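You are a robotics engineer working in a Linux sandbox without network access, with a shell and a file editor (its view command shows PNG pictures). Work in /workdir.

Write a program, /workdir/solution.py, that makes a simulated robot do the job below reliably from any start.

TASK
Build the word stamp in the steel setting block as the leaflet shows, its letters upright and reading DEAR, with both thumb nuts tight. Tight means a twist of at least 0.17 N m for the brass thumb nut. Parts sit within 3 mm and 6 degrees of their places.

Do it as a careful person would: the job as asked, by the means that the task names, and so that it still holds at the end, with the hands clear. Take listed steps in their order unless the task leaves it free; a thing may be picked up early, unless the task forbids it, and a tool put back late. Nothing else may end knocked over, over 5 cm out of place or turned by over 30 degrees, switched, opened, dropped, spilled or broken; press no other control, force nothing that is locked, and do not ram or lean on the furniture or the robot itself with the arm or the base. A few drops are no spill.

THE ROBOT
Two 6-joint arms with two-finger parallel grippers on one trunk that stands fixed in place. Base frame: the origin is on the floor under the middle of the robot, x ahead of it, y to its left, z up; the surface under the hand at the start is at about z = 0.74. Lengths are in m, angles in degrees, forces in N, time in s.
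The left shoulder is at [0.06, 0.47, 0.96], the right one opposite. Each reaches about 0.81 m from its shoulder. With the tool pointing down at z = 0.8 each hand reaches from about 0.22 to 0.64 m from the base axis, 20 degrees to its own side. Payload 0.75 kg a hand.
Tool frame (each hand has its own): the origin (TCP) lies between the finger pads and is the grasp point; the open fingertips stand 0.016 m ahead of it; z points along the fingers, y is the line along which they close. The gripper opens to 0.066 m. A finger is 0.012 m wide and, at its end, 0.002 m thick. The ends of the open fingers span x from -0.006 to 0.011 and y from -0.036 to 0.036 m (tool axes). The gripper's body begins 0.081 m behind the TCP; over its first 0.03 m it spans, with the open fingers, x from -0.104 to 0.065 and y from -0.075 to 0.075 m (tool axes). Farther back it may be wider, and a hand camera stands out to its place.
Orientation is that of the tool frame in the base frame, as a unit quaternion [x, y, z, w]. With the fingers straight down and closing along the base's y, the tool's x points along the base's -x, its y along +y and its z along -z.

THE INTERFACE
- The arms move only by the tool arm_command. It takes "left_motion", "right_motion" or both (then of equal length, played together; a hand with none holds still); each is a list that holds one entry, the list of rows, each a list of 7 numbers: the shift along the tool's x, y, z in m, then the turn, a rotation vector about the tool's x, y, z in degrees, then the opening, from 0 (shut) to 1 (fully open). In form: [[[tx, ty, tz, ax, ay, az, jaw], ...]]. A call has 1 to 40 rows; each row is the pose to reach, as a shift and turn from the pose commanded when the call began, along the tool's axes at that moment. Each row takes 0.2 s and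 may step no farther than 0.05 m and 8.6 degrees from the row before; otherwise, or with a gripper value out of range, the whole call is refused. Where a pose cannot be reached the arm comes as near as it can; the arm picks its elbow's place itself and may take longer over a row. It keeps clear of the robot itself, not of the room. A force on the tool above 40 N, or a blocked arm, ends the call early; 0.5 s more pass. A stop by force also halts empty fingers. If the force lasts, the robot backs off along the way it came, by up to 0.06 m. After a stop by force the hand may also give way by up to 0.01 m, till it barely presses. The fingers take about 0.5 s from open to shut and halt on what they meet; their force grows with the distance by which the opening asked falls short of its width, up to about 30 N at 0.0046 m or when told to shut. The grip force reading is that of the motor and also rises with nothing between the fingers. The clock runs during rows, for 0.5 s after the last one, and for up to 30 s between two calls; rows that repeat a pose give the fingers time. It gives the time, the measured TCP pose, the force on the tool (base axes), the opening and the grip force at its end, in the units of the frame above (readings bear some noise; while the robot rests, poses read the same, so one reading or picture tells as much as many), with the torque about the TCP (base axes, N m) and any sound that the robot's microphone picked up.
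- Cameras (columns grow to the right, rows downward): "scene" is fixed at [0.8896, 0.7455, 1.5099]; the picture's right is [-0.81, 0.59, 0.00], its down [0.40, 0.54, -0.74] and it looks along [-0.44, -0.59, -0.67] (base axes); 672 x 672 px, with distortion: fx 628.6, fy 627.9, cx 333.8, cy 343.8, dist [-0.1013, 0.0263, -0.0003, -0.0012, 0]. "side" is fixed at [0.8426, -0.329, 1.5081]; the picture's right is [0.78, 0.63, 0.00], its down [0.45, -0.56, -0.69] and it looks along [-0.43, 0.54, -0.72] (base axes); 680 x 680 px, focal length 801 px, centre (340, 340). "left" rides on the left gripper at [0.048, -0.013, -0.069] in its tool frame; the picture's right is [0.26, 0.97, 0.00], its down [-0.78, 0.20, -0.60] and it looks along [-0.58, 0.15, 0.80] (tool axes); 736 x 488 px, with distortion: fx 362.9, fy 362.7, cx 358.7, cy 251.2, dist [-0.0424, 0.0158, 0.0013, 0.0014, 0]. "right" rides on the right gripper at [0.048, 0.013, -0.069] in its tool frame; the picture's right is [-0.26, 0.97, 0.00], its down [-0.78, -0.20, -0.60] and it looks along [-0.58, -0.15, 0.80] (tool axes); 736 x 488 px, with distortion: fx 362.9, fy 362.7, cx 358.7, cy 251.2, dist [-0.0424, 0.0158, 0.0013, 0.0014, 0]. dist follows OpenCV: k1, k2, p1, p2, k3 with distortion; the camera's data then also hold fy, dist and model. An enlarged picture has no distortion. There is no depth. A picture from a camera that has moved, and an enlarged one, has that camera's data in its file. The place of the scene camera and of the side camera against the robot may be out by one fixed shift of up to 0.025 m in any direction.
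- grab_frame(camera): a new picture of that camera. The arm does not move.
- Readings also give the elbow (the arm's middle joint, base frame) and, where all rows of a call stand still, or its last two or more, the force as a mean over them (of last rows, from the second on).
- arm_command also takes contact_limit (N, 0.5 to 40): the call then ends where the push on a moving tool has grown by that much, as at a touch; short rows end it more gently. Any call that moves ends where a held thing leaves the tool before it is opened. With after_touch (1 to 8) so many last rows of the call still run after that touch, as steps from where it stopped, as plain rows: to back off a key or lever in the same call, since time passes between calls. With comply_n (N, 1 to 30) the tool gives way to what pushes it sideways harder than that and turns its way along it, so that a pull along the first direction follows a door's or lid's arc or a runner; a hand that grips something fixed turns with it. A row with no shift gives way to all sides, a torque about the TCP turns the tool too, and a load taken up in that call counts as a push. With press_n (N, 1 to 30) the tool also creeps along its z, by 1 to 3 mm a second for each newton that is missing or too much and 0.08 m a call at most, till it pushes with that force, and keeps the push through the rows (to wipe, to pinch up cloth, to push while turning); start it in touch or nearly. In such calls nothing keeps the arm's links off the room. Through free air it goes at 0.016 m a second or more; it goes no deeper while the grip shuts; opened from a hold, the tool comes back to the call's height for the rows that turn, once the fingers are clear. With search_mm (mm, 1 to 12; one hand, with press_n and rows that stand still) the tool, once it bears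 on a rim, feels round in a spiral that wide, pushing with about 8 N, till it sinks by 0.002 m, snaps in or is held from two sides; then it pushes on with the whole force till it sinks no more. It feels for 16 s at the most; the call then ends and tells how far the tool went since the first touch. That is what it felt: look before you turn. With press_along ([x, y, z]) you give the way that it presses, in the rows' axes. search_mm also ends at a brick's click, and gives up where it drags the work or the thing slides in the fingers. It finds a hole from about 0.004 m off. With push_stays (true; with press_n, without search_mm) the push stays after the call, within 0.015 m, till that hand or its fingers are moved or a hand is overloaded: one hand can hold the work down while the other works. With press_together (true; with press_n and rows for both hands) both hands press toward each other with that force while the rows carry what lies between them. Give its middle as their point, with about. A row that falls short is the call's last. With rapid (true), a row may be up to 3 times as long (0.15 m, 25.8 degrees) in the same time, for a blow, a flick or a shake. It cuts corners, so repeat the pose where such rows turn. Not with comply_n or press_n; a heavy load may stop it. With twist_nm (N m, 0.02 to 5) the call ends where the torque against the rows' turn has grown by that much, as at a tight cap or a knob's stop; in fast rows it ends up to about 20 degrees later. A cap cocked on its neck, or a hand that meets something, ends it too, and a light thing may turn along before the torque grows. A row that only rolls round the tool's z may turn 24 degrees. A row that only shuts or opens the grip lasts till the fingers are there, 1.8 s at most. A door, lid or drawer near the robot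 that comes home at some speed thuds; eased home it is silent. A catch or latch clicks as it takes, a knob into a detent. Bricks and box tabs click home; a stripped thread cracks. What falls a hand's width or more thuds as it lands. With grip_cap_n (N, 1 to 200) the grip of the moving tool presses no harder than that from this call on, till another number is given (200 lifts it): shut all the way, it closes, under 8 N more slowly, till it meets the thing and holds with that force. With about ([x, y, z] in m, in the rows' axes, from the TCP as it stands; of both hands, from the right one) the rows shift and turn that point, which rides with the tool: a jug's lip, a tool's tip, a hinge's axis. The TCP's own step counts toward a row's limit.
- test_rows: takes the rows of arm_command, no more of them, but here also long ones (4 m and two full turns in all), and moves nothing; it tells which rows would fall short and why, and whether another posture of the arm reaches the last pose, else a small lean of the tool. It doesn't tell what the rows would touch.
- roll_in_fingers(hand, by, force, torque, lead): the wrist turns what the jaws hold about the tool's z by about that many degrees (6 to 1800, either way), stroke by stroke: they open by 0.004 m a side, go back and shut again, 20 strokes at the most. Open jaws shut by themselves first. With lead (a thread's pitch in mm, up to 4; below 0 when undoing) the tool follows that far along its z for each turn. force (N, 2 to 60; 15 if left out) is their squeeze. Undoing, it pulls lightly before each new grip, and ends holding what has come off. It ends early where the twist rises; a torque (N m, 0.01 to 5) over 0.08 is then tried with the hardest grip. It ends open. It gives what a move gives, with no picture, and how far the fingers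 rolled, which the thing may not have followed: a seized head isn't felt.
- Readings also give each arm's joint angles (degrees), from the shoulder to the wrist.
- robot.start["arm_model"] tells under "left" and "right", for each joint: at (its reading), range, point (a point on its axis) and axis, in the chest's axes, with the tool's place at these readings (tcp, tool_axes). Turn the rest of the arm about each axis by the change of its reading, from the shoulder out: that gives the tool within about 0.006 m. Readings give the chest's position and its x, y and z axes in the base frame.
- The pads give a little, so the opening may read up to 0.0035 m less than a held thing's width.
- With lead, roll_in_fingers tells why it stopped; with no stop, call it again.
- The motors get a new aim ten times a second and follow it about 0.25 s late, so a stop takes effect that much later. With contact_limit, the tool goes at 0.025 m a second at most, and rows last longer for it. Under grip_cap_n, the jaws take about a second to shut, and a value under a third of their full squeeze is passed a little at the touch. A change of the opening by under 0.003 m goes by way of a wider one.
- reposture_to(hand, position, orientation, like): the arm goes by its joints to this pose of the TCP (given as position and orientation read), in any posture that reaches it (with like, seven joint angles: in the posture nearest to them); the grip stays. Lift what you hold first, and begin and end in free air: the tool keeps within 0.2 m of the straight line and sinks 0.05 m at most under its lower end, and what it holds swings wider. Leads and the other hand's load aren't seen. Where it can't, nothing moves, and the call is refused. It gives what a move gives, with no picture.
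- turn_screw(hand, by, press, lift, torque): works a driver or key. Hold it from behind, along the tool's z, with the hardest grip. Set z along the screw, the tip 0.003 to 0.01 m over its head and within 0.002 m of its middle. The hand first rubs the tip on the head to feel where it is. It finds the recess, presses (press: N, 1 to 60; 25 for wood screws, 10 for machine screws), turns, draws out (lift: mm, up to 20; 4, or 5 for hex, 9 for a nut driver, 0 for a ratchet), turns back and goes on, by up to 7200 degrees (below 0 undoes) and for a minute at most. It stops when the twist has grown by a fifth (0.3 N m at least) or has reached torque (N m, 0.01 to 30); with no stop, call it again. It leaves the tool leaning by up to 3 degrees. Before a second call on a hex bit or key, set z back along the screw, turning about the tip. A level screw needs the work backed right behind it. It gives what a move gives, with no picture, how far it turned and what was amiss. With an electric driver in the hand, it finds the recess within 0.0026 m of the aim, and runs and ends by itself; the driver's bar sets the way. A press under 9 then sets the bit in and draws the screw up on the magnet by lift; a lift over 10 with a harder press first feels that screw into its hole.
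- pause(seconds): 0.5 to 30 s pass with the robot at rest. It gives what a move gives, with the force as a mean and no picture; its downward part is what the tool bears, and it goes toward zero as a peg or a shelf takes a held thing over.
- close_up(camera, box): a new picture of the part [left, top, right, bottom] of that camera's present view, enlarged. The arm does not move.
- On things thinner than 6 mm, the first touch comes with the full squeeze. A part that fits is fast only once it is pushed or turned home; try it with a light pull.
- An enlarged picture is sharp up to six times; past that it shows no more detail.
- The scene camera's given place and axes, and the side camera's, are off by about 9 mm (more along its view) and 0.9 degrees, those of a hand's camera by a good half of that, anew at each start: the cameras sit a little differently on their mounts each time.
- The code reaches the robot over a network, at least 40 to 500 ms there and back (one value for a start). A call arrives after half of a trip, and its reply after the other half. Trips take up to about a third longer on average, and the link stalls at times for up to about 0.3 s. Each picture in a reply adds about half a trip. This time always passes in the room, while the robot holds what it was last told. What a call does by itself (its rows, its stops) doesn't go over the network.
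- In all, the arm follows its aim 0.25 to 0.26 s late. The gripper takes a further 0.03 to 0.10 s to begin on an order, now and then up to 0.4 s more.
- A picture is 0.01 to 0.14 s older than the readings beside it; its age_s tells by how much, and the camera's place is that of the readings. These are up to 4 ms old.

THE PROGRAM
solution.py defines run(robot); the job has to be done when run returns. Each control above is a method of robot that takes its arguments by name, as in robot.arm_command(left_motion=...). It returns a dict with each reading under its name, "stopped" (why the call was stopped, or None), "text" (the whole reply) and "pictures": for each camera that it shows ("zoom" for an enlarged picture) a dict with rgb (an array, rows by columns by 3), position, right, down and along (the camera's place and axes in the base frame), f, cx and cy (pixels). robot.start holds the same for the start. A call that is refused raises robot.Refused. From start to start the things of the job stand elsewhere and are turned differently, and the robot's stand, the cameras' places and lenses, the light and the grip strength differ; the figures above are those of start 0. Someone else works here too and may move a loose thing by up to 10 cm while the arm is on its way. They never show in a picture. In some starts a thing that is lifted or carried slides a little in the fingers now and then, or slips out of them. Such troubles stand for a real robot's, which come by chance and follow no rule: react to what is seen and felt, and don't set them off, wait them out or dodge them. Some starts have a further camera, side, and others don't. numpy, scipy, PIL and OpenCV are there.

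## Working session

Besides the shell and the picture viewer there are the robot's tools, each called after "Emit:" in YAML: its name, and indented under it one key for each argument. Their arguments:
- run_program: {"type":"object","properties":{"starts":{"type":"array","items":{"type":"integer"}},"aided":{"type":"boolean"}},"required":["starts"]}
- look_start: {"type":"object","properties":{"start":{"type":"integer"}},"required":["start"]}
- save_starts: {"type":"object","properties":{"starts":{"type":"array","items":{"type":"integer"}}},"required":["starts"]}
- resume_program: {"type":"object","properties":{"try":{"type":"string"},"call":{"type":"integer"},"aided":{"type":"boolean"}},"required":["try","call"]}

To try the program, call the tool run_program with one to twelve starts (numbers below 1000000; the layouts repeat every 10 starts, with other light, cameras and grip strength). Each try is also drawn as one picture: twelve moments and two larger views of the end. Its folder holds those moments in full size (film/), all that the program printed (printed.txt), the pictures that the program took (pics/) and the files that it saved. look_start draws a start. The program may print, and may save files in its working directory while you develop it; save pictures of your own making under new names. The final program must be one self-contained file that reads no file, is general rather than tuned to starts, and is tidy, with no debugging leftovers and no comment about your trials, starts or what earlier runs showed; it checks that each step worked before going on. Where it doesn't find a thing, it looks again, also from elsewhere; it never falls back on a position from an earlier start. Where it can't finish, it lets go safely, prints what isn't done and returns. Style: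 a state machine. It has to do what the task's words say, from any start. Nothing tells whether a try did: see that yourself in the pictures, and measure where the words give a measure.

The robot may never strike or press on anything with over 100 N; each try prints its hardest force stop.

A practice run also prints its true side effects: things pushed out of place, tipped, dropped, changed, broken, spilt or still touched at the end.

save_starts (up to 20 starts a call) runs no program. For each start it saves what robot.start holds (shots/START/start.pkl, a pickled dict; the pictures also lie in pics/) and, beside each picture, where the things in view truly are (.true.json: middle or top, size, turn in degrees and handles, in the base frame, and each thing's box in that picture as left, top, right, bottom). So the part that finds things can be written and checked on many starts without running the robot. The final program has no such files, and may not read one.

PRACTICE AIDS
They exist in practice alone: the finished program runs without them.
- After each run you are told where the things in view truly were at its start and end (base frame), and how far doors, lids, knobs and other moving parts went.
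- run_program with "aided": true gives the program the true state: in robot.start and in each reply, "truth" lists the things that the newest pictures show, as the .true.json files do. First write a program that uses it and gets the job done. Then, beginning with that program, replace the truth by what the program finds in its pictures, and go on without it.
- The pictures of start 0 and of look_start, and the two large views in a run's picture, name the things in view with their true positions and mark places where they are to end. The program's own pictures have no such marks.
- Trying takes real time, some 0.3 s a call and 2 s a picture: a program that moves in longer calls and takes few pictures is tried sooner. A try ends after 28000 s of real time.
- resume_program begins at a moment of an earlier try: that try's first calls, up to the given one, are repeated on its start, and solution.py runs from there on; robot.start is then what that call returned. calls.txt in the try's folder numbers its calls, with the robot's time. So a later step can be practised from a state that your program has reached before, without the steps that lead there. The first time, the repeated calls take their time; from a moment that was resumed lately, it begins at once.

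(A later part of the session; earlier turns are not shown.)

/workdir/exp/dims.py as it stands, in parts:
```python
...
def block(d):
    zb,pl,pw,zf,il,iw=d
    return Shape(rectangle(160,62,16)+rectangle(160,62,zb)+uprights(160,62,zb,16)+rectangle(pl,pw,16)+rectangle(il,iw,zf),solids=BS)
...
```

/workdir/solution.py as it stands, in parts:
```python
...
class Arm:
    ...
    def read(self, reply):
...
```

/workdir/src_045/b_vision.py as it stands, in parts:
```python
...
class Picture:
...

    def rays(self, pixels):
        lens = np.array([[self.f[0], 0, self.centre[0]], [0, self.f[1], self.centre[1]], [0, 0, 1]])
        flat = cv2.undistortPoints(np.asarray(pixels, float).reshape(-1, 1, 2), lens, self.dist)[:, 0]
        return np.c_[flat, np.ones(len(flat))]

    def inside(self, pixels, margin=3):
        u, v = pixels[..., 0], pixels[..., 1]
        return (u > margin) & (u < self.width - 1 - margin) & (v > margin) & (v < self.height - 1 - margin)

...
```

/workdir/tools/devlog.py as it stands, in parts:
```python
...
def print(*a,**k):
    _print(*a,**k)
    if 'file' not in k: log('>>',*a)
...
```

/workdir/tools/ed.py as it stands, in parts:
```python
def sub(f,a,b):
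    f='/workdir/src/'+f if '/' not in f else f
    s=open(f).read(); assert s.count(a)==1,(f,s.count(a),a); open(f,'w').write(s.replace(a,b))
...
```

```bash
cd /workdir; cat src/j_job.py
```

```text
# ---------------------------------------------------------------- the job

VIEWS = [('left', (0.28, 0.19, 1.04), -15), ('left', (0.27, 0.05, 1.02), -15), ('left', (0.36, 0.1, 1.0), 60),
         ('right', (0.27, -0.08, 1.0), 15), ('right', (0.36, -0.03, 0.98), -50), ('right', (0.33, -0.16, 0.95), 15),
         ('left', (0.28, -0.02, 0.97), -15), ('left', (0.33, 0.02, 0.95), 0), ('left', (0.31, 0.17, 0.95), 0)]
CLOSE_VIEWS = [(0.47, y) for y in (0.28, 0.14, 0.0, -0.14)] + [(0.33, y) for y in (-0.22, -0.06, 0.1, 0.26)]
VIEW_YAWS = (0, 70, -70, 140, -140)
MOST_TRIES, MOST_TROUBLES = 14, 25


class State(enum.Enum):
    RISE, SURVEY, CHOOSE, PICK, SET_DOWN, INSERT, VERIFY, DRAW, SCREW, INSPECT, RECOVER, RETREAT, END = range(13)


class Work(enum.Enum):
    PLACE, RUN_DOWN, SNUG, TIGHTEN = 'put in place', 'run down', 'made snug', 'tightened'


class Job:
    """The state machine. Each state is the method of its name, which returns the next state."""

    def __init__(self, robot):
        self.parts = make_parts()
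        self.block, self.frame, self.handle, *self.letters, first, second, self.leaflet = self.parts
        self.nuts = [first, second]
        self.hands = Hands(robot, self.parts)
        self.eyes = self.hands.eyes
        # One nut alone would lever the plate up, so both go down before either is tightened.
        self.steps = [(part, Work.PLACE) for part in [self.frame] + self.letters + [self.handle]] + [
            (first, Work.PLACE), (first, Work.RUN_DOWN), (second, Work.PLACE), (second, Work.SNUG),
            (first, Work.TIGHTEN), (second, Work.TIGHTEN)]
        self.move = self.way = self.reading = None
        self.drawn = np.zeros(3)
        self.tries = self.misses = self.troubles = self.draws = self.rounds = 0

    @property
    def belief(self):
        return self.hands.belief

    def run(self, state=State.RISE):
        while state is not State.END:
            try:
                state = getattr(self, state.name.lower())()
            except Trouble as trouble:
                print(f'{state.name.lower()}: {trouble}')
                self.troubles += 1
                if state in (State.PICK, State.SET_DOWN, State.INSERT, State.DRAW):
                    self.move.hold.cost += 0.5
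                over = self.troubles - MOST_TROUBLES
                state = State.RECOVER if over < 0 else State.RETREAT if over < 3 else State.END
        for part, work in self.steps:
            print(f'Not done: the {part} is not {work.value}.')

    def step_done(self):
        part, work = self.steps.pop(0)
        self.tries = 0
        print(f'The {part} is {work.value}.')

    def rise(self):
        self.hands.rise()
        return State.SURVEY

    # ---- finding the parts

    def missing(self):
        return [part for part in [self.leaflet] + self.parts[:-1]
                if part in self.hands.lost or part not in self.belief.support]

    def views_of(self, at, height, yaws):
        """The hands and tool poses that show a place from this height, looking along those of yaws that can be had."""
        for yaw in yaws:
            room, tool = self.hands.room(), hanging((*at[:2], height), yaw) @ shift(0.6 * (height - TABLE_Z))
            sides = [side for side in SIDES if room.arm_cost(side, tool) < 1]
            if sides and room.finger_gap(tool, FULL_OPENING) > 0.012:
                yield min(sides, key=lambda side: side in self.hands.parked), tool

    def views(self):
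        """Where to look from: round the places where parts were lost, over the whole table, then closer up."""
        for part, at in list(self.hands.lost.items()):
            yield from itertools.takewhile(lambda _: part in self.hands.lost, self.views_of(at, 0.93, VIEW_YAWS))
        for side, at, yaw in VIEWS:
            yield side, hanging(at, yaw)
        for at in CLOSE_VIEWS if self.belief.knows(self.leaflet) else ():
            yield from itertools.islice(self.views_of(at, 0.9, np.roll(VIEW_YAWS, -self.troubles)), 1)

    def search(self, part):
        """Seeks a part in the last picture; a lost one may have toppled, or come to rest in its seat or on the block."""
        lost = part in self.hands.lost
        if part is self.leaflet:
            return self.eyes.find(part, ((0.25, 0.55), (0.3, 0.8)), 16)
        if self.belief.knows(part) and self.eyes.track(part, STANDING):
            return True
        if self.move and self.move.part is part and self.move.support != TABLE and self.belief.knows(self.move.support):
            if self.eyes.find_at(part, self.move.support, self.move.place, ASKEW):
                return True
        if self.eyes.find(part, ZONE, any_posture=lost):
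            return True
        if not lost or part is self.block:
            return False
        near = around(self.belief.place(self.block)[:, 3], 0.1)
        return any(self.eyes.find(part, near, 3, height, PERCHED) for height in (0.013, 0.024, 0.038))

    def examine(self, part):
        """Makes sure of a part that may have toppled, and of its posture, by a closer look from the side."""
        place = self.belief.between(TABLE, part)[0]
        if not (part.posture or part in self.nuts) or place[2, 3] > 5 * MM:
            return True
        yaws = [yaw_of(place) + off + half for off in (0, 25, -25, 50, -50) for half in (0, 180)]
        views = list(itertools.islice(self.views_of(place[:, 3], 0.86, yaws), 2))
        for side, tool in views:
            self.hands.travel(side, tool)
            self.hands.look(side)
            self.hands.confirm_all(but=[part])
            if self.eyes.find(part, around(place[:, 3], 0.015), 1, any_posture=True):
                return True
        if not part.posture and (not views or self.eyes.track(part, STANDING)):
            return True
        self.eyes.decoys.append(place[:2, 3])
        self.hands.forget(part)
        return False

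    def survey(self):
        least, self.eyes.decoys = 0 if self.eyes.bare.any() else 5, []
        for count, (side, tool) in enumerate(self.views()):
            if count >= least and not self.missing():
                break
            self.hands.travel(side, tool)
            self.hands.look(side)
            for part in self.hands.confirm_all(but=self.missing()):
                if part is not self.block:
                    self.hands.lose(part)
            found = [part for part in self.missing() if self.search(part)]
            self.eyes.map_table()
            for part in found:
                if part in self.hands.lost and self.examine(part):
                    del self.hands.lost[part]
        return State.CHOOSE

    # ---- choosing the next move

    def seats(self, part):
        """What a part goes on, and its places there."""
        if part is self.frame:
            return self.block, [shift(z=POCKET_FLOOR * MM) @ turn('z', yaw) for yaw in (0, 180)]
        if part is self.handle:
            return self.frame, [shift(z=PLATE_SEAT * MM) @ turn('z', yaw) for yaw in (0, 180)]
        if part in self.letters:
            slot = self.letters.index(part)
            if slot == 0:
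                self.reading = turn('z', 180 * (self.belief.place(self.frame)[1, 0] > 0))
            return self.frame, [self.reading @ shift((slot - 1.5) * PITCH * MM, 0, LETTER_SEAT * MM)]
        taken = [self.end_of(nut) for nut in self.nuts if (nut, Work.PLACE) not in self.steps]
        return self.frame, [shift(end * STUD_X * MM, 0, NUT_SEAT * MM) @ turn('z', yaw)
                            for end in (-1, 1) if end not in taken for yaw in range(0, 360, 45)]

    def end_of(self, nut):
        return np.sign(self.belief.between(self.frame, nut)[0][0, 3])

    def picks(self, part):
        if self.belief.support[part] in SIDES:
            return [(0.0, self.move.side, self.move.hold)]
        return holds_on(self.hands.room([part]), part)

    def draw_needed(self):
        """Plans to draw the block nearer, by its frame, if a stud is too far off for a hand to turn its nut well."""
        room = self.hands.room(self.eyes.riders(self.block))
        if self.draws > 3 or stud_stretch(room, self.belief.place(self.block)) < STEADY_REACH + 7 * MM:
            return False
        near = self.hands.room([self.frame])
        picks = holds_on(near, self.frame)
        sides = [side for side in SIDES if any(side in pick for pick in picks)]
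        if not sides:
            return False
        side, self.way = plan_draw(self.eyes, room, self.block, sides, self.drawn)
        end = shift(*self.way) @ self.belief.place(self.frame)
        hold = cheapest_at(near, [pick for pick in picks if side in pick], end, LEAVE_GAP)[2]
        if not (hold and self.way.any()):
            return False
        self.move = Move(self.frame, side, hold, self.block, self.belief.between(self.block, self.frame)[0])
        return True

    def choose(self):
        if not self.steps:
            return State.INSPECT
        part, work = self.steps[0]
        self.tries += 1
        if self.tries > MOST_TRIES:
            return State.RETREAT
        absent = [each for each in self.missing() if each in (part, self.block, self.leaflet)]
        if absent:
            self.tries += 4
            raise Trouble(f'not found: {absent}')
        seat = self.seat_of(part)
        if seat is None and work is not Work.PLACE:
            self.steps.insert(0, (part, Work.PLACE))
            return State.CHOOSE
        if seat is not None and work is Work.PLACE:
            self.belief.seat(part, self.seats(part)[0], seat, part.play)
            self.step_done()
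            return State.CHOOSE
        held = self.belief.support[part] in SIDES
        if part is not self.frame and not held and self.draw_needed():
            return State.DRAW
        room = self.hands.room(self.eyes.riders(part))
        spots = free_spots(self.eyes, room, part)
        if part.posture:
            move = plan_setting_down(room, part, self.picks(part), spots)
        elif work is Work.PLACE:
            move = plan_move(room, part, self.picks(part), *self.seats(part), spots, self.misses * held)
        else:
            move = plan_screwing(room, part, self.frame, shift(*seat[:2, 3], NUT_SEAT * MM))
        if move is None:
            raise Trouble(f'there is no way to get at the {part}')
        self.move = move
        if work is not Work.PLACE:
            return State.SCREW
        return self.carry() if held else State.PICK

    # ---- handling

    def carry(self):
        return State.SET_DOWN if self.move.support == TABLE else State.INSERT

    def pick(self):
        if not self.hands.reach(self.move):
            return State.CHOOSE
        self.hands.grasp(self.move)
        self.misses = 0
        return self.carry()

    def set_down(self):
        if self.hands.set_down(self.move) and self.move.part.posture:
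            self.hands.lose(self.move.part)
            return State.SURVEY
        return State.CHOOSE

    def insert(self):
        move, hands = self.move, self.hands
        hands.travel(move.side, hands.vantage(move))
        hands.check_held(move)
        if not hands.sight_anew(move.side, move.support, least=0.15):
            return State.CHOOSE
        hands.travel(move.side, hands.over_goal(move, move.part.mouth + 0.025))
        depth = (THREAD_LENGTH * (move.part in self.nuts) + 3) * MM
        # Feeling round with a long part that is half in would drag the block, so those are aimed anew first.
        if not hands.insert(move, depth, 0 if move.part in (self.frame, self.handle) and self.misses < 2 else 2):
            print(f'The {move.part} did not go in.')
            self.misses += 1
            hands.withdraw(move.side)
            return State.CHOOSE
        if move.part in self.nuts:
            hands.start_thread(move)
        else:
            self.belief.seat(move.part, move.support, move.place, move.part.play)
        hands.let_go(move)
        return State.VERIFY

    def seat_of(self, part):
        """The seat that a part is believed to be in, or None. That of a nut is as high as the nut is on its stud."""
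        if not self.belief.knows(part) or self.belief.support[part] in SIDES:
            return None
        if part in self.nuts:
            x, y, z = self.belief.between(self.frame, part)[0][:3, 3] / MM
            threaded = np.hypot(abs(x) - STUD_X, y) < 2.5 and -2 < z - NUT_SEAT < THREAD_LENGTH + 2.5
            return shift(np.sign(x) * STUD_X * MM, 0, z * MM) if threaded else None
        support, seats = self.seats(part)
        for seat in seats:
            off = np.abs(step_of(inv(seat) @ self.belief.between(support, part)[0]))
            if off[:3].max() < 2.4 * MM and np.degrees(off[3:].max()) < 4.5:
                return seat
        return None

    def verify(self):
        part, side = self.move.part, self.move.side
        self.hands.look(side)
        for below in self.belief.stack(part)[:-1]:
            self.hands.track(below)
        if not self.eyes.track(part, ASKEW):
            self.hands.lose(part)
            raise Trouble(f'the {part} is not where it was left')
        return State.CHOOSE

    def draw(self):
        if self.hands.reach(self.move):
            start = self.belief.place(self.block)
            self.draws, self.drawn = self.draws + 1, self.drawn + self.way
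            self.hands.draw(self.move, self.way)
            self.hands.sight_anew(self.move.side, self.frame)
            self.drawn += (self.belief.place(self.block) - start)[:3, 3] - self.way
        return State.CHOOSE

    def screw(self):
        move, hands, (nut, work) = self.move, self.hands, self.steps[0]
        self.belief.seat(nut, self.frame, raised(move.place, hands.height(move)), nut.play)
        if not hands.reach(move):
            return State.CHOOSE
        hands.run_down(move)
        loose = 0 if work is Work.RUN_DOWN else hands.tighten(move, TIGHT if work is Work.TIGHTEN else SNUG)
        hands.let_go(move)
        self.step_done()
        # A nut that still had some way to go has pressed the plate down, which may have eased the other one.
        if not self.steps and loose > 25 and self.rounds < 3:
            self.rounds += 1
            self.steps = [(other, Work.TIGHTEN) for other in self.nuts if other is not nut]
        return State.CHOOSE

    # ---- ending

    def inspect(self):
        self.hands.sight_anew(self.move.side, self.move.part)
        for part in [self.handle] + self.nuts:
            if not self.eyes.confirm(part):
                self.eyes.track(part, ASKEW)
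            if self.seat_of(part) is None:
                self.steps.append((part, Work.PLACE))
        return State.RETREAT

    def recover(self):
        for side in SIDES:
            if side not in self.hands.parked:
                self.hands.back_off(side)
        return State.SURVEY

    def retreat(self):
        for side in SIDES:
            part = self.hands.held(side)
            if part:
                room = self.hands.room()
                move = plan_setting_down(room, part, self.picks(part), free_spots(self.eyes, room, part))
                if not (move and self.hands.set_down(move)):
                    raise Trouble(f'there is no room to set the {part} down')
            self.hands.park(side)
        return State.END


def run(robot):
    Job(robot).run()
```

```bash
cd /workdir; cat tools/build.py; head -12 solution.py; awk 'length>120{print FILENAME": "FNR": "length}' src/*.py
python - <<'E'
import ast,re,collections
s=open('solution.py').read()
t=ast.parse(s)
defs=[]
for n in ast.walk(t):
    if isinstance(n,(ast.FunctionDef,ast.ClassDef)): defs.append(n.name)
for n in t.body:
    if isinstance(n,ast.Assign):
        for x in ast.walk(n.targets[0]):
            if isinstance(x,ast.Name): defs.append(x.id)
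for n in ast.walk(t):
    if isinstance(n,ast.Attribute) and isinstance(n.ctx,ast.Store): defs.append(n.attr)
for d in sorted(set(defs)):
    c=len(re.findall(r'\b'+d+r'\b',s))
    if c<2: print('unused?',d)
# unused locals / undefined names
import builtins,symtable
top={n for n in symtable.symtable(s,'s','exec').get_identifiers()}
def walk(st):
    for sym in st.get_symbols():
        if sym.is_global() and sym.get_name() not in top and not hasattr(builtins,sym.get_name()): print('undefined',st.get_name(),sym.get_name())
    for c in st.get_children(): walk(c)
walk(symtable.symtable(s,'s','exec'))
for f in ast.walk(t):
    if isinstance(f,ast.FunctionDef):
        st={x.id for x in ast.walk(f) if isinstance(x,ast.Name) and isinstance(x.ctx,ast.Store)}|{a.arg for a in f.args.args}
        ld={x.id for x in ast.walk(f) if isinstance(x,ast.Name) and isinstance(x.ctx,ast.Load)}
        u=st-ld-{'_','self'}
        if u: print('unused local',f.name,u)
E
grep -n -i -E "open\(|pickle|truth|debug|trial[s]? |start [0-9]|earlier|imwrite" solution.py | head -20
```

```text
"""build.py [last_letter] [extra files...] : concatenates src parts (up to last_letter) and extras into solution.py"""
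import sys,glob,os
last=sys.argv[1] if len(sys.argv)>1 else 'z'
text=''.join(open(f).read() for f in sorted(glob.glob('/workdir/src/[a-z]_*.py')) if os.path.basename(f)[0]<=last)
for f in sys.argv[2:]: text+='\n\n'+open(f).read()
compile(text,'solution.py','exec'); open('/workdir/solution.py','w').write(text); print(len(text.splitlines()),'lines')
import copy
import enum
import itertools

import cv2
import numpy as np
from scipy.spatial import ConvexHull
from scipy.spatial.transform import Rotation

MM = 1e-3
UP = np.array([0.0, 0.0, 1.0])

src/f_eyes.py: 177: 121
src/j_job.py: 89: 121
unused? __repr__
unused? choose
unused? inspect
unused? rays
unused? recover
unused? retreat
unused? screw
unused? survey
unused? verify
1016:        trial = self.belief.copy()
1064:            trial = self.belief.copy()
1085:        trial = self.belief.copy()
1094:        """Whether another part, or a thing that was mistaken for one, is known to stand where the trial has this one."""
```

```bash
cd /workdir; grep -rn "\.rays(" tools exp | head -3
python - <<'E'
import re
exec(open('tools/ed.py').read())
s=open('src/b_vision.py').read()
a=s.index('    def rays(self'); b=s.index('    def inside(self')
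open('src/b_vision.py','w').write(s[:a]+s[b:])
s=open('src/f_eyes.py').read()
s=re.sub(r'\btrial\b','draft',s)
s=s.replace('"""Whether another part, or a thing that was mistaken for one, is known to stand where the draft has this one."""','"""Whether another part, or a thing that was mistaken for one, stands where the draft has this one."""')
open('src/f_eyes.py','w').write(s)
s=open('src/j_job.py').read()
s=s.replace('a lost one may have toppled, or come to rest in its seat or on the block.','a lost one may have toppled, or lie in its seat or on the block.')
open('src/j_job.py','w').write(s)
s=open('src/a_geom.py').read()
open('src/a_geom.py','w').write('''"""Builds the word stamp DEAR in the setting block: frame, letters, handle, and two thumb nuts turned tight.

The hand cameras find the parts by their edges. One filter keeps the parts' poses together with the errors of the
arms and cameras. Job is the state machine; Hands holds the skills that it calls, and Arm leads one arm.
"""
'''+s)
E
awk 'length>120{print FILENAME": "FNR": "length}' src/*.py; python tools/build.py z; cp -r src src_046; python exp/t_fake.py 2 2>&1 | tail -3; grep -c devlog solution.py; tail -5 solution.py
```

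```text
2304 lines
   screw first nut left lean 1 t818
   screw second nut left lean 1 t868
layout 2 calls 427 sim 910 cpu 54 stretch 582 drawn [-27.35  26.46   0.  ]
0
        return State.END


def run(robot):
    Job(robot).run()
```

Emit:
run_program:
  starts: [166,168,169,170,171,172,173,174,175,176,177,179]

```text
start 166: the program ran to its end; ended at 1272 s after 550 calls; force stops 0; side effects: none; picture: runs/046_start166/film.png
truly, at the start (base frame, m): steel setting block middle [0.474, 0.081, 0.748], turned -65.0 degrees; letter frame middle [0.366, 0.163, 0.765], turned -89.0 degrees; letter block middle [0.318, -0.09, 0.756], turned 80.0 degrees; letter block middle [0.312, 0.153, 0.756], turned -144.0 degrees; letter block middle [0.311, 0.249, 0.756], turned -99.0 degrees; letter block middle [0.501, 0.249, 0.756], turned -115.0 degrees; red stamp handle middle [0.292, 0.038, 0.768], turned -107.0 degrees; brass thumb nut middle [0.368, -0.029, 0.747], turned 172.0 degrees; brass thumb nut middle [0.318, -0.163, 0.747], turned -78.0 degrees; used-up tape core middle [0.545, 0.22, 0.749], turned 90.0 degrees; stamp leaflet middle [0.387, 0.502, 0.873], turned -90.0 degrees; ink pad lid middle [0.571, 0.31, 0.743], turned to 178.0 degrees (shut 0.0, open 178.0); white end cap middle [0.315, -0.215, 0.75], turned 90.0 degrees; teal cipher disc middle [0.39, -0.205, 0.746], turned 12.0 degrees; black pen middle [0.632, 0.146, 0.745], turned 22.0 degrees; tape spool middle [0.617, 0.062, 0.784], turned 160.0 degrees
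truly, at the end (base frame, m): steel setting block middle [0.449, 0.103, 0.748], turned -66.0 degrees; letter frame middle [0.449, 0.103, 0.775], turned -66.0 degrees; letter block middle [0.435, 0.133, 0.763], turned -66.0 degrees; letter block middle [0.444, 0.113, 0.763], turned -66.0 degrees; letter block middle [0.453, 0.093, 0.763], turned -66.0 degrees; letter block middle [0.462, 0.074, 0.763], turned -66.0 degrees; red stamp handle middle [0.449, 0.103, 0.807], turned -66.0 degrees; brass thumb nut middle [0.471, 0.054, 0.795], turned 46.0 degrees; brass thumb nut middle [0.427, 0.152, 0.795], turned 80.0 degrees; steel knurled nut middle [0.312, -0.29, 0.747], turned 90.0 degrees; stamp leaflet middle [0.387, 0.502, 0.873], turned -90.0 degrees; maple bridge middle [0.33, -0.405, 0.745], turned -87.0 degrees; white end cap middle [0.315, -0.215, 0.75], turned 90.0 degrees; red cipher disc middle [0.39, -0.285, 0.746], turned -176.0 degrees; green iron foot middle [0.435, -0.405, 0.81], turned -90.0 degrees; teal cipher disc middle [0.39, -0.205, 0.746], turned 12.0 degrees
truly, parts that move: ink pad lid turns from 0 (shut) to 178 (open) degrees: 178 at the start, 178 to 178 on the way, 178 at the end
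The frame is put in place.
The letter D is put in place.
The letter E is put in place.
The letter A is put in place.
The letter R is put in place.
The handle is put in place.
The first nut is put in place.
The first nut is run down.
The second nut is put in place.
The second nut is made snug.
The first nut is tightened.
The second nut is tightened.

start 168: the program ran to its end; ended at 1261 s after 573 calls; force stops 0; side effects: none; picture: runs/046_start168/film.png
truly, at the start (base frame, m): steel setting block middle [0.426, 0.14, 0.748], turned -123.0 degrees; letter frame middle [0.292, -0.003, 0.765], turned -77.0 degrees; letter block middle [0.395, 0.329, 0.756], turned 22.0 degrees; letter block middle [0.503, 0.303, 0.756], turned -89.0 degrees; letter block middle [0.32, 0.335, 0.756], turned -1.0 degrees; letter block middle [0.418, 0.258, 0.756], turned 48.0 degrees; red stamp handle middle [0.299, 0.215, 0.768], turned -84.0 degrees; brass thumb nut middle [0.412, 0.015, 0.747], turned -77.0 degrees; brass thumb nut middle [0.517, -0.003, 0.747], turned 36.0 degrees; white end cap middle [0.315, -0.115, 0.75], turned 90.0 degrees; teal cipher disc middle [0.39, -0.105, 0.746], turned 12.0 degrees; stamp leaflet middle [0.367, 0.595, 0.873], turned -91.0 degrees; steel knurled nut middle [0.312, -0.19, 0.747], turned 90.0 degrees; yellow cipher disc middle [0.47, -0.105, 0.746], turned 137.0 degrees; red cipher disc middle [0.39, -0.185, 0.746], turned -176.0 degrees; used-up tape core middle [0.545, 0.32, 0.749], turned 90.0 degrees
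truly, at the end (base frame, m): steel setting block middle [0.425, 0.14, 0.748], turned -123.0 degrees; letter frame middle [0.425, 0.141, 0.775], turned -123.0 degrees; letter block middle [0.442, 0.168, 0.763], turned -123.0 degrees; letter block middle [0.431, 0.149, 0.763], turned -123.0 degrees; letter block middle [0.419, 0.132, 0.763], turned -123.0 degrees; letter block middle [0.407, 0.113, 0.763], turned -123.0 degrees; red stamp handle middle [0.425, 0.141, 0.807], turned -123.0 degrees; brass thumb nut middle [0.396, 0.095, 0.795], turned -75.0 degrees; brass thumb nut middle [0.454, 0.186, 0.795], turned 15.0 degrees; maple bridge middle [0.33, -0.305, 0.745], turned -87.0 degrees; brass post middle [0.472, -0.441, 0.799], turned 90.0 degrees; steel knurled nut middle [0.312, -0.19, 0.747], turned 90.0 degrees; green iron foot middle [0.435, -0.305, 0.81], turned -90.0 degrees; white cipher disc middle [0.39, -0.455, 0.746], turned -129.0 degrees; brass post middle [0.472, -0.489, 0.799], turned 90.0 degrees; stamp leaflet middle [0.367, 0.595, 0.873], turned -91.0 degrees
truly, parts that move: ink pad lid turns from 0 (shut) to 178 (open) degrees: 178 at the start, 178 to 178 on the way, 178 at the end
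The frame is put in place.
The letter D is put in place.
The letter E is put in place.
The letter A is put in place.
The letter R is put in place.
The handle is put in place.
The first nut is put in place.
The first nut is run down.
The second nut is put in place.
The second nut is made snug.
The first nut is tightened.
The second nut is tightened.

start 169: the program ran to its end; ended at 1177 s after 579 calls; force stops 0; side effects: none; picture: runs/046_start169/film.png
truly, at the start (base frame, m): steel setting block middle [0.455, 0.17, 0.748], turned -90.0 degrees; letter frame middle [0.369, 0.102, 0.765], turned -89.0 degrees; letter block middle [0.516, 0.213, 0.756], turned -138.0 degrees; letter block middle [0.376, 0.332, 0.756], turned 151.0 degrees; letter block middle [0.418, 0.02, 0.756], turned -170.0 degrees; letter block middle [0.491, 0.293, 0.756], turned 28.0 degrees; red stamp handle middle [0.307, 0.214, 0.768], turned -98.0 degrees; brass thumb nut middle [0.383, -0.03, 0.747], turned 19.0 degrees; brass thumb nut middle [0.489, 0.012, 0.747], turned -103.0 degrees; white end cap middle [0.315, -0.115, 0.75], turned 90.0 degrees; teal cipher disc middle [0.39, -0.105, 0.746], turned 12.0 degrees; steel knurled nut middle [0.312, -0.19, 0.747], turned 90.0 degrees; used-up tape core middle [0.545, 0.32, 0.749], turned 90.0 degrees; red cipher disc middle [0.39, -0.185, 0.746], turned -176.0 degrees; yellow cipher disc middle [0.47, -0.105, 0.746], turned 137.0 degrees; ink pad lid middle [0.571, 0.41, 0.743], turned to 178.0 degrees (shut 0.0, open 178.0)
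truly, at the end (base frame, m): steel setting block middle [0.454, 0.17, 0.748], turned -90.0 degrees; letter frame middle [0.454, 0.171, 0.775], turned -91.0 degrees; letter block middle [0.455, 0.203, 0.763], turned -91.0 degrees; letter block middle [0.455, 0.181, 0.763], turned -91.0 degrees; letter block middle [0.454, 0.16, 0.763], turned -91.0 degrees; letter block middle [0.454, 0.138, 0.763], turned -91.0 degrees; red stamp handle middle [0.454, 0.171, 0.807], turned -91.0 degrees; brass thumb nut middle [0.454, 0.117, 0.795], turned -178.0 degrees; brass thumb nut middle [0.455, 0.225, 0.795], turned 148.0 degrees; maple bridge middle [0.33, -0.305, 0.745], turned -87.0 degrees; brass post middle [0.472, -0.441, 0.799], turned 90.0 degrees; green iron foot middle [0.435, -0.305, 0.81], turned -90.0 degrees; steel knurled nut middle [0.312, -0.19, 0.747], turned 90.0 degrees; white cipher disc middle [0.39, -0.455, 0.746], turned -129.0 degrees; brass post middle [0.472, -0.489, 0.799], turned 90.0 degrees; stamp leaflet middle [0.367, 0.587, 0.873], turned -94.0 degrees
truly, parts that move: ink pad lid turns from 0 (shut) to 178 (open) degrees: 178 at the start, 178 to 178 on the way, 178 at the end
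The frame is put in place.
The letter D is put in place.
The letter E is put in place.
The letter A is put in place.
The letter R is put in place.
The handle is put in place.
set_down: the right arm was stopped: stopped in row 11 (right hand): the held thing left the tool; the commanded pose is now the measured one
The first nut is put in place.
The first nut is run down.
The second nut is put in place.
The second nut is made snug.
The first nut is tightened.
The second nut is tightened.

start 170: the program ran to its end; ended at 1261 s after 642 calls; force stops 0; side effects: none; picture: runs/046_start170/film.png
truly, at the start (base frame, m): steel setting block middle [0.481, 0.105, 0.748], turned -102.0 degrees; letter frame middle [0.368, 0.099, 0.765], turned 87.0 degrees; letter block middle [0.478, 0.227, 0.756], turned -171.0 degrees; letter block middle [0.331, -0.166, 0.756], turned -86.0 degrees; letter block middle [0.314, 0.216, 0.756], turned 6.0 degrees; letter block middle [0.297, -0.02, 0.756], turned -150.0 degrees; red stamp handle middle [0.493, -0.062, 0.768], turned 17.0 degrees; brass thumb nut middle [0.442, -0.136, 0.747], turned -88.0 degrees; brass thumb nut middle [0.289, 0.085, 0.747], turned -176.0 degrees; stamp leaflet middle [0.39, 0.479, 0.873], turned -90.0 degrees; used-up tape core middle [0.545, 0.22, 0.749], turned 90.0 degrees; white end cap middle [0.315, -0.215, 0.75], turned 90.0 degrees; ink pad lid middle [0.571, 0.31, 0.743], turned to 178.0 degrees (shut 0.0, open 178.0); teal cipher disc middle [0.39, -0.205, 0.746], turned 12.0 degrees; yellow cipher disc middle [0.47, -0.205, 0.746], turned 137.0 degrees; tape spool middle [0.617, 0.061, 0.784], turned 160.0 degrees
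truly, at the end (base frame, m): steel setting block middle [0.471, 0.113, 0.748], turned -102.0 degrees; letter frame middle [0.471, 0.113, 0.775], turned 78.0 degrees; letter block middle [0.478, 0.145, 0.763], turned -102.0 degrees; letter block middle [0.473, 0.124, 0.763], turned -103.0 degrees; letter block middle [0.469, 0.103, 0.763], turned -102.0 degrees; letter block middle [0.464, 0.081, 0.763], turned -103.0 degrees; red stamp handle middle [0.471, 0.114, 0.807], turned 78.0 degrees; brass thumb nut middle [0.483, 0.166, 0.795], turned 82.0 degrees; brass thumb nut middle [0.46, 0.06, 0.796], turned 13.0 degrees; stamp leaflet middle [0.39, 0.479, 0.873], turned -90.0 degrees; steel knurled nut middle [0.312, -0.29, 0.747], turned 90.0 degrees; maple bridge middle [0.33, -0.405, 0.745], turned -87.0 degrees; white end cap middle [0.315, -0.215, 0.75], turned 90.0 degrees; red cipher disc middle [0.39, -0.285, 0.746], turned -176.0 degrees; green iron foot middle [0.435, -0.405, 0.81], turned -90.0 degrees; teal cipher disc middle [0.39, -0.205, 0.746], turned 12.0 degrees
truly, parts that move: ink pad lid turns from 0 (shut) to 178 (open) degrees: 178 at the start, 178 to 178 on the way, 178 at the end
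The frame is put in place.
The letter D is put in place.
The letter E is put in place.
The letter A is put in place.
The letter R is put in place.
pick: the handle is not where it was
The handle is put in place.
The first nut is put in place.
The first nut is run down.
The second nut is put in place.
The second nut is made snug.
The first nut is tightened.
The second nut is tightened.

start 171: the program ran to its end; ended at 1192 s after 543 calls; force stops 0; side effects: none; picture: runs/046_start171/film.png
truly, at the start (base frame, m): steel setting block middle [0.456, 0.107, 0.748], turned -94.0 degrees; letter frame middle [0.28, -0.066, 0.765], turned -71.0 degrees; letter block middle [0.45, -0.036, 0.756], turned 113.0 degrees; letter block middle [0.439, 0.237, 0.756], turned -27.0 degrees; letter block middle [0.49, 0.248, 0.756], turned -174.0 degrees; letter block middle [0.44, 0.286, 0.756], turned -19.0 degrees; red stamp handle middle [0.308, 0.11, 0.768], turned -100.0 degrees; brass thumb nut middle [0.319, 0.267, 0.747], turned -33.0 degrees; brass thumb nut middle [0.372, 0.214, 0.747], turned -50.0 degrees; stamp leaflet middle [0.378, 0.535, 0.873], turned -89.0 degrees; teal cipher disc middle [0.39, -0.155, 0.746], turned 12.0 degrees; white end cap middle [0.315, -0.165, 0.75], turned 90.0 degrees; yellow cipher disc middle [0.47, -0.155, 0.746], turned 137.0 degrees; used-up tape core middle [0.545, 0.27, 0.749], turned 90.0 degrees; pencil middle [0.621, 0.01, 0.827], turned 91.0 degrees; ink pad lid middle [0.571, 0.36, 0.743], turned to 178.0 degrees (shut 0.0, open 178.0)
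truly, at the end (base frame, m): steel setting block middle [0.456, 0.107, 0.748], turned -94.0 degrees; letter frame middle [0.456, 0.107, 0.775], turned -94.0 degrees; letter block middle [0.458, 0.139, 0.763], turned -94.0 degrees; letter block middle [0.457, 0.118, 0.763], turned -94.0 degrees; letter block middle [0.455, 0.096, 0.763], turned -94.0 degrees; letter block middle [0.454, 0.075, 0.763], turned -94.0 degrees; red stamp handle middle [0.456, 0.107, 0.807], turned -94.0 degrees; brass thumb nut middle [0.459, 0.161, 0.795], turned -48.0 degrees; brass thumb nut middle [0.452, 0.053, 0.795], turned -159.0 degrees; maple bridge middle [0.33, -0.355, 0.745], turned -87.0 degrees; steel knurled nut middle [0.312, -0.24, 0.747], turned 90.0 degrees; stamp leaflet middle [0.378, 0.535, 0.873], turned -89.0 degrees; green iron foot middle [0.435, -0.355, 0.81], turned -90.0 degrees; red cipher disc middle [0.39, -0.235, 0.746], turned -176.0 degrees; white end cap middle [0.315, -0.165, 0.75], turned 90.0 degrees; white cipher disc middle [0.39, -0.505, 0.746], turned -129.0 degrees
truly, parts that move: ink pad lid turns from 0 (shut) to 178 (open) degrees: 178 at the start, 178 to 178 on the way, 178 at the end
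The frame is put in place.
The letter D is put in place.
The letter E is put in place.
The letter A is put in place.
The letter R is put in place.
The handle is put in place.
The first nut is put in place.
The first nut is run down.
The second nut is put in place.
The second nut is made snug.
The first nut is tightened.
The second nut is tightened.

start 172: the simulator could not run this start; take another

start 173: the program ran to its end; ended at 1290 s after 572 calls; force stops 0; side effects: none; picture: runs/046_start173/film.png
truly, at the start (base frame, m): steel setting block middle [0.485, 0.052, 0.748], turned -107.0 degrees; letter frame middle [0.391, 0.09, 0.765], turned -86.0 degrees; letter block middle [0.406, -0.097, 0.756], turned 71.0 degrees; letter block middle [0.438, 0.228, 0.756], turned -71.0 degrees; letter block middle [0.301, 0.188, 0.756], turned -160.0 degrees; letter block middle [0.491, 0.183, 0.756], turned 106.0 degrees; red stamp handle middle [0.309, 0.091, 0.768], turned 79.0 degrees; brass thumb nut middle [0.356, -0.07, 0.747], turned 106.0 degrees; brass thumb nut middle [0.351, -0.132, 0.747], turned 167.0 degrees; white end cap middle [0.315, -0.215, 0.75], turned 90.0 degrees; teal cipher disc middle [0.39, -0.205, 0.746], turned 12.0 degrees; used-up tape core middle [0.545, 0.22, 0.749], turned 90.0 degrees; yellow cipher disc middle [0.47, -0.205, 0.746], turned 137.0 degrees; steel knurled nut middle [0.312, -0.29, 0.747], turned 90.0 degrees; red cipher disc middle [0.39, -0.285, 0.746], turned -176.0 degrees; purple cipher disc middle [0.47, -0.285, 0.746], turned -82.0 degrees
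truly, at the end (base frame, m): steel setting block middle [0.462, 0.023, 0.748], turned -107.0 degrees; letter frame middle [0.462, 0.023, 0.775], turned -108.0 degrees; letter block middle [0.472, 0.054, 0.763], turned -107.0 degrees; letter block middle [0.465, 0.033, 0.763], turned -107.0 degrees; letter block middle [0.459, 0.012, 0.763], turned -107.0 degrees; letter block middle [0.453, -0.008, 0.763], turned -107.0 degrees; red stamp handle middle [0.462, 0.023, 0.807], turned 73.0 degrees; brass thumb nut middle [0.446, -0.029, 0.795], turned -20.0 degrees; brass thumb nut middle [0.478, 0.074, 0.795], turned -32.0 degrees; steel knurled nut middle [0.312, -0.29, 0.747], turned 90.0 degrees; stamp leaflet middle [0.387, 0.502, 0.873], turned -90.0 degrees; maple bridge middle [0.33, -0.405, 0.745], turned -87.0 degrees; white end cap middle [0.315, -0.215, 0.75], turned 90.0 degrees; red cipher disc middle [0.39, -0.285, 0.746], turned -176.0 degrees; green iron foot middle [0.435, -0.405, 0.81], turned -90.0 degrees; teal cipher disc middle [0.39, -0.205, 0.746], turned 12.0 degrees
truly, parts that move: ink pad lid turns from 0 (shut) to 178 (open) degrees: 178 at the start, 178 to 178 on the way, 178 at the end
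The frame is put in place.
The letter D is put in place.
The letter E is put in place.
The letter A is put in place.
The letter R is put in place.
The handle is put in place.
The first nut is put in place.
The first nut is run down.
The second nut is put in place.
The second nut is made snug.
The first nut is tightened.
The second nut is tightened.

start 174: the program ran to its end; ended at 1227 s after 575 calls; force stops 0; side effects: none; picture: runs/046_start174/film.png
truly, at the start (base frame, m): steel setting block middle [0.497, 0.081, 0.748], turned -88.0 degrees; letter frame middle [0.393, 0.024, 0.765], turned -94.0 degrees; letter block middle [0.516, -0.072, 0.756], turned 40.0 degrees; letter block middle [0.369, 0.183, 0.756], turned 25.0 degrees; letter block middle [0.291, 0.137, 0.756], turned -59.0 degrees; letter block middle [0.374, 0.137, 0.756], turned 114.0 degrees; red stamp handle middle [0.312, 0.034, 0.768], turned 63.0 degrees; brass thumb nut middle [0.327, -0.171, 0.747], turned 82.0 degrees; brass thumb nut middle [0.459, -0.1, 0.747], turned 84.0 degrees; teal cipher disc middle [0.39, -0.205, 0.746], turned 12.0 degrees; white end cap middle [0.315, -0.215, 0.75], turned 90.0 degrees; yellow cipher disc middle [0.47, -0.205, 0.746], turned 137.0 degrees; red cipher disc middle [0.39, -0.285, 0.746], turned -176.0 degrees; steel knurled nut middle [0.312, -0.29, 0.747], turned 90.0 degrees; purple cipher disc middle [0.47, -0.285, 0.746], turned -82.0 degrees; used-up tape core middle [0.545, 0.22, 0.749], turned 90.0 degrees
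truly, at the end (base frame, m): steel setting block middle [0.471, 0.102, 0.748], turned -89.0 degrees; letter frame middle [0.471, 0.102, 0.775], turned -89.0 degrees; letter block middle [0.47, 0.135, 0.763], turned -89.0 degrees; letter block middle [0.471, 0.113, 0.763], turned -89.0 degrees; letter block middle [0.471, 0.092, 0.763], turned -90.0 degrees; letter block middle [0.472, 0.07, 0.763], turned -89.0 degrees; red stamp handle middle [0.471, 0.103, 0.807], turned 91.0 degrees; brass thumb nut middle [0.472, 0.048, 0.795], turned 105.0 degrees; brass thumb nut middle [0.47, 0.156, 0.795], turned 60.0 degrees; stamp leaflet middle [0.377, 0.504, 0.873], turned -91.0 degrees; steel knurled nut middle [0.312, -0.29, 0.747], turned 90.0 degrees; maple bridge middle [0.33, -0.405, 0.745], turned -87.0 degrees; white end cap middle [0.315, -0.215, 0.75], turned 90.0 degrees; red cipher disc middle [0.39, -0.285, 0.746], turned -176.0 degrees; green iron foot middle [0.435, -0.405, 0.81], turned -90.0 degrees; teal cipher disc middle [0.39, -0.205, 0.746], turned 12.0 degrees
truly, parts that move: ink pad lid turns from 0 (shut) to 178 (open) degrees: 178 at the start, 178 to 178 on the way, 178 at the end
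The frame is put in place.
The letter D is put in place.
The letter E is put in place.
The letter A is put in place.
The letter R is put in place.
The handle is put in place.
The first nut is put in place.
The first nut is run down.
The second nut is put in place.
The second nut is made snug.
The first nut is tightened.
The second nut is tightened.

start 175: the program ran to its end; ended at 1284 s after 568 calls; force stops 0; side effects: none; picture: runs/046_start175/film.png
truly, at the start (base frame, m): steel setting block middle [0.463, 0.152, 0.748], turned -91.0 degrees; letter frame middle [0.363, 0.138, 0.765], turned -86.0 degrees; letter block middle [0.407, -0.083, 0.756], turned 69.0 degrees; letter block middle [0.296, 0.093, 0.756], turned 25.0 degrees; letter block middle [0.427, 0.283, 0.756], turned 115.0 degrees; letter block middle [0.39, 0.24, 0.756], turned 1.0 degrees; red stamp handle middle [0.302, -0.036, 0.768], turned -97.0 degrees; brass thumb nut middle [0.461, 0.028, 0.747], turned -142.0 degrees; brass thumb nut middle [0.367, -0.006, 0.747], turned -155.0 degrees; white end cap middle [0.315, -0.165, 0.75], turned 90.0 degrees; used-up tape core middle [0.545, 0.27, 0.749], turned 90.0 degrees; teal cipher disc middle [0.39, -0.155, 0.746], turned 12.0 degrees; stamp leaflet middle [0.381, 0.551, 0.873], turned -92.0 degrees; ink pad lid middle [0.571, 0.36, 0.743], turned to 178.0 degrees (shut 0.0, open 178.0); steel knurled nut middle [0.312, -0.24, 0.747], turned 90.0 degrees; yellow cipher disc middle [0.47, -0.155, 0.746], turned 137.0 degrees
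truly, at the end (base frame, m): steel setting block middle [0.461, 0.152, 0.748], turned -91.0 degrees; letter frame middle [0.461, 0.152, 0.775], turned -92.0 degrees; letter block middle [0.462, 0.184, 0.763], turned -92.0 degrees; letter block middle [0.462, 0.162, 0.763], turned -92.0 degrees; letter block middle [0.461, 0.141, 0.763], turned -92.0 degrees; letter block middle [0.461, 0.12, 0.763], turned -92.0 degrees; red stamp handle middle [0.461, 0.151, 0.807], turned -92.0 degrees; brass thumb nut middle [0.46, 0.098, 0.795], turned -152.0 degrees; brass thumb nut middle [0.463, 0.206, 0.795], turned -29.0 degrees; maple bridge middle [0.33, -0.355, 0.745], turned -87.0 degrees; steel knurled nut middle [0.312, -0.24, 0.747], turned 90.0 degrees; stamp leaflet middle [0.381, 0.551, 0.873], turned -92.0 degrees; green iron foot middle [0.435, -0.355, 0.81], turned -90.0 degrees; red cipher disc middle [0.39, -0.235, 0.746], turned -176.0 degrees; brass post middle [0.472, -0.491, 0.799], turned 90.0 degrees; white end cap middle [0.315, -0.165, 0.75], turned 90.0 degrees
truly, parts that move: ink pad lid turns from 0 (shut) to 178 (open) degrees: 178 at the start, 178 to 178 on the way, 178 at the end
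The frame is put in place.
The letter D is put in place.
The letter E is put in place.
The letter A is put in place.
The letter R is put in place.
The handle is put in place.
The first nut is put in place.
The first nut is run down.
The second nut is put in place.
The second nut is made snug.
The first nut is tightened.
The second nut is tightened.

start 176: the program ran to its end; ended at 1049 s after 549 calls; force stops 0; side effects: none; picture: runs/046_start176/film.png
truly, at the start (base frame, m): steel setting block middle [0.474, 0.08, 0.748], turned -65.0 degrees; letter frame middle [0.367, 0.163, 0.765], turned -89.0 degrees; letter block middle [0.318, -0.09, 0.756], turned 80.0 degrees; letter block middle [0.312, 0.153, 0.756], turned -144.0 degrees; letter block middle [0.311, 0.249, 0.756], turned -99.0 degrees; letter block middle [0.501, 0.249, 0.756], turned -115.0 degrees; red stamp handle middle [0.292, 0.038, 0.768], turned -107.0 degrees; brass thumb nut middle [0.368, -0.029, 0.747], turned 172.0 degrees; brass thumb nut middle [0.318, -0.164, 0.747], turned -78.0 degrees; white end cap middle [0.315, -0.215, 0.75], turned 90.0 degrees; teal cipher disc middle [0.39, -0.205, 0.746], turned 12.0 degrees; steel knurled nut middle [0.312, -0.29, 0.747], turned 90.0 degrees; red cipher disc middle [0.39, -0.285, 0.746], turned -176.0 degrees; yellow cipher disc middle [0.47, -0.205, 0.746], turned 137.0 degrees; purple cipher disc middle [0.47, -0.285, 0.746], turned -82.0 degrees; used-up tape core middle [0.545, 0.22, 0.749], turned 90.0 degrees
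truly, at the end (base frame, m): steel setting block middle [0.45, 0.103, 0.748], turned -65.0 degrees; letter frame middle [0.45, 0.103, 0.775], turned -66.0 degrees; letter block middle [0.437, 0.133, 0.763], turned -66.0 degrees; letter block middle [0.445, 0.113, 0.763], turned -66.0 degrees; letter block middle [0.454, 0.093, 0.763], turned -66.0 degrees; letter block middle [0.463, 0.074, 0.763], turned -66.0 degrees; red stamp handle middle [0.449, 0.103, 0.807], turned -66.0 degrees; brass thumb nut middle [0.428, 0.153, 0.795], turned -58.0 degrees; brass thumb nut middle [0.472, 0.054, 0.795], turned -31.0 degrees; stamp leaflet middle [0.387, 0.502, 0.873], turned -90.0 degrees; steel knurled nut middle [0.312, -0.29, 0.747], turned 90.0 degrees; maple bridge middle [0.33, -0.405, 0.745], turned -87.0 degrees; white end cap middle [0.315, -0.215, 0.75], turned 90.0 degrees; red cipher disc middle [0.39, -0.285, 0.746], turned -176.0 degrees; green iron foot middle [0.435, -0.405, 0.81], turned -90.0 degrees; teal cipher disc middle [0.39, -0.205, 0.746], turned 12.0 degrees
truly, parts that move: ink pad lid turns from 0 (shut) to 178 (open) degrees: 178 at the start, 178 to 178 on the way, 178 at the end
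The frame is put in place.
The letter D is put in place.
The letter E is put in place.
The letter A is put in place.
The letter R is put in place.
The handle is put in place.
The first nut is put in place.
The first nut is run down.
The second nut is put in place.
The second nut is made snug.
The first nut is tightened.
The second nut is tightened.

start 177: the program ran to its end; ended at 1148 s after 576 calls; force stops 0; side effects: none; picture: runs/046_start177/film.png
truly, at the start (base frame, m): steel setting block middle [0.484, 0.0, 0.748], turned 73.0 degrees; letter frame middle [0.376, -0.012, 0.765], turned -85.0 degrees; letter block middle [0.367, -0.132, 0.756], turned 178.0 degrees; letter block middle [0.457, 0.168, 0.756], turned -2.0 degrees; letter block middle [0.357, 0.22, 0.756], turned 70.0 degrees; letter block middle [0.32, 0.022, 0.756], turned -90.0 degrees; red stamp handle middle [0.298, 0.153, 0.768], turned 98.0 degrees; brass thumb nut middle [0.374, 0.097, 0.747], turned -16.0 degrees; brass thumb nut middle [0.293, -0.093, 0.747], turned 112.0 degrees; white end cap middle [0.315, -0.215, 0.75], turned 90.0 degrees; teal cipher disc middle [0.39, -0.205, 0.746], turned 12.0 degrees; yellow cipher disc middle [0.47, -0.205, 0.746], turned 137.0 degrees; steel knurled nut middle [0.312, -0.29, 0.747], turned 90.0 degrees; red cipher disc middle [0.39, -0.285, 0.746], turned -176.0 degrees; purple cipher disc middle [0.47, -0.285, 0.746], turned -82.0 degrees; pencil middle [0.621, -0.039, 0.827], turned 91.0 degrees
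truly, at the end (base frame, m): steel setting block middle [0.456, 0.019, 0.748], turned 74.0 degrees; letter frame middle [0.456, 0.019, 0.775], turned -107.0 degrees; letter block middle [0.465, 0.05, 0.763], turned -106.0 degrees; letter block middle [0.459, 0.029, 0.763], turned -106.0 degrees; letter block middle [0.453, 0.009, 0.763], turned -107.0 degrees; letter block middle [0.447, -0.012, 0.763], turned -106.0 degrees; red stamp handle middle [0.456, 0.019, 0.807], turned -106.0 degrees; brass thumb nut middle [0.472, 0.071, 0.795], turned 75.0 degrees; brass thumb nut middle [0.441, -0.033, 0.795], turned 165.0 degrees; steel knurled nut middle [0.312, -0.29, 0.747], turned 90.0 degrees; stamp leaflet middle [0.378, 0.492, 0.873], turned -93.0 degrees; maple bridge middle [0.33, -0.405, 0.745], turned -87.0 degrees; white end cap middle [0.315, -0.215, 0.75], turned 90.0 degrees; red cipher disc middle [0.39, -0.285, 0.746], turned -176.0 degrees; green iron foot middle [0.435, -0.405, 0.81], turned -90.0 degrees; teal cipher disc middle [0.39, -0.205, 0.746], turned 12.0 degrees
truly, parts that move: ink pad lid turns from 0 (shut) to 178 (open) degrees: 178 at the start, 178 to 178 on the way, 178 at the end
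The frame is put in place.
pick: the letter D is not where it was
The letter D is put in place.
The letter E is put in place.
The letter A is put in place.
The letter R is put in place.
The handle is put in place.
The first nut is put in place.
The first nut is run down.
The second nut is put in place.
The second nut is made snug.
The first nut is tightened.
The second nut is tightened.

start 179: the program ran to its end; ended at 1269 s after 595 calls; force stops 0; side effects: none; picture: runs/046_start179/film.png
truly, at the start (base frame, m): steel setting block middle [0.455, 0.17, 0.748], turned -90.0 degrees; letter frame middle [0.369, 0.102, 0.765], turned -89.0 degrees; letter block middle [0.516, 0.213, 0.756], turned -138.0 degrees; letter block middle [0.376, 0.332, 0.756], turned 151.0 degrees; letter block middle [0.418, 0.02, 0.756], turned -170.0 degrees; letter block middle [0.491, 0.293, 0.756], turned 28.0 degrees; red stamp handle middle [0.307, 0.214, 0.768], turned -98.0 degrees; brass thumb nut middle [0.383, -0.03, 0.747], turned 19.0 degrees; brass thumb nut middle [0.489, 0.012, 0.747], turned -103.0 degrees; white end cap middle [0.315, -0.115, 0.75], turned 90.0 degrees; teal cipher disc middle [0.39, -0.105, 0.746], turned 12.0 degrees; used-up tape core middle [0.545, 0.32, 0.749], turned 90.0 degrees; steel knurled nut middle [0.312, -0.19, 0.747], turned 90.0 degrees; stamp leaflet middle [0.367, 0.587, 0.873], turned -94.0 degrees; red cipher disc middle [0.39, -0.185, 0.746], turned -176.0 degrees; yellow cipher disc middle [0.47, -0.105, 0.746], turned 137.0 degrees
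truly, at the end (base frame, m): steel setting block middle [0.454, 0.171, 0.748], turned -91.0 degrees; letter frame middle [0.454, 0.171, 0.775], turned -91.0 degrees; letter block middle [0.455, 0.203, 0.763], turned -91.0 degrees; letter block middle [0.454, 0.181, 0.763], turned -91.0 degrees; letter block middle [0.454, 0.16, 0.763], turned -92.0 degrees; letter block middle [0.453, 0.139, 0.763], turned -91.0 degrees; red stamp handle middle [0.454, 0.171, 0.807], turned -91.0 degrees; brass thumb nut middle [0.455, 0.225, 0.795], turned -83.0 degrees; brass thumb nut middle [0.453, 0.117, 0.795], turned 66.0 degrees; maple bridge middle [0.33, -0.305, 0.745], turned -87.0 degrees; brass post middle [0.472, -0.441, 0.799], turned 90.0 degrees; green iron foot middle [0.435, -0.305, 0.81], turned -90.0 degrees; steel knurled nut middle [0.312, -0.19, 0.747], turned 90.0 degrees; white cipher disc middle [0.39, -0.455, 0.746], turned -129.0 degrees; brass post middle [0.472, -0.489, 0.799], turned 90.0 degrees; stamp leaflet middle [0.367, 0.587, 0.873], turned -94.0 degrees
truly, parts that move: ink pad lid turns from 0 (shut) to 178 (open) degrees: 178 at the start, 178 to 178 on the way, 178 at the end
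The frame is put in place.
The letter D is put in place.
The letter E is put in place.
The letter A is put in place.
The letter R is put in place.
The handle is put in place.
The first nut is put in place.
The first nut is run down.
The second nut is put in place.
The second nut is made snug.
The first nut is tightened.
The second nut is tightened.
```

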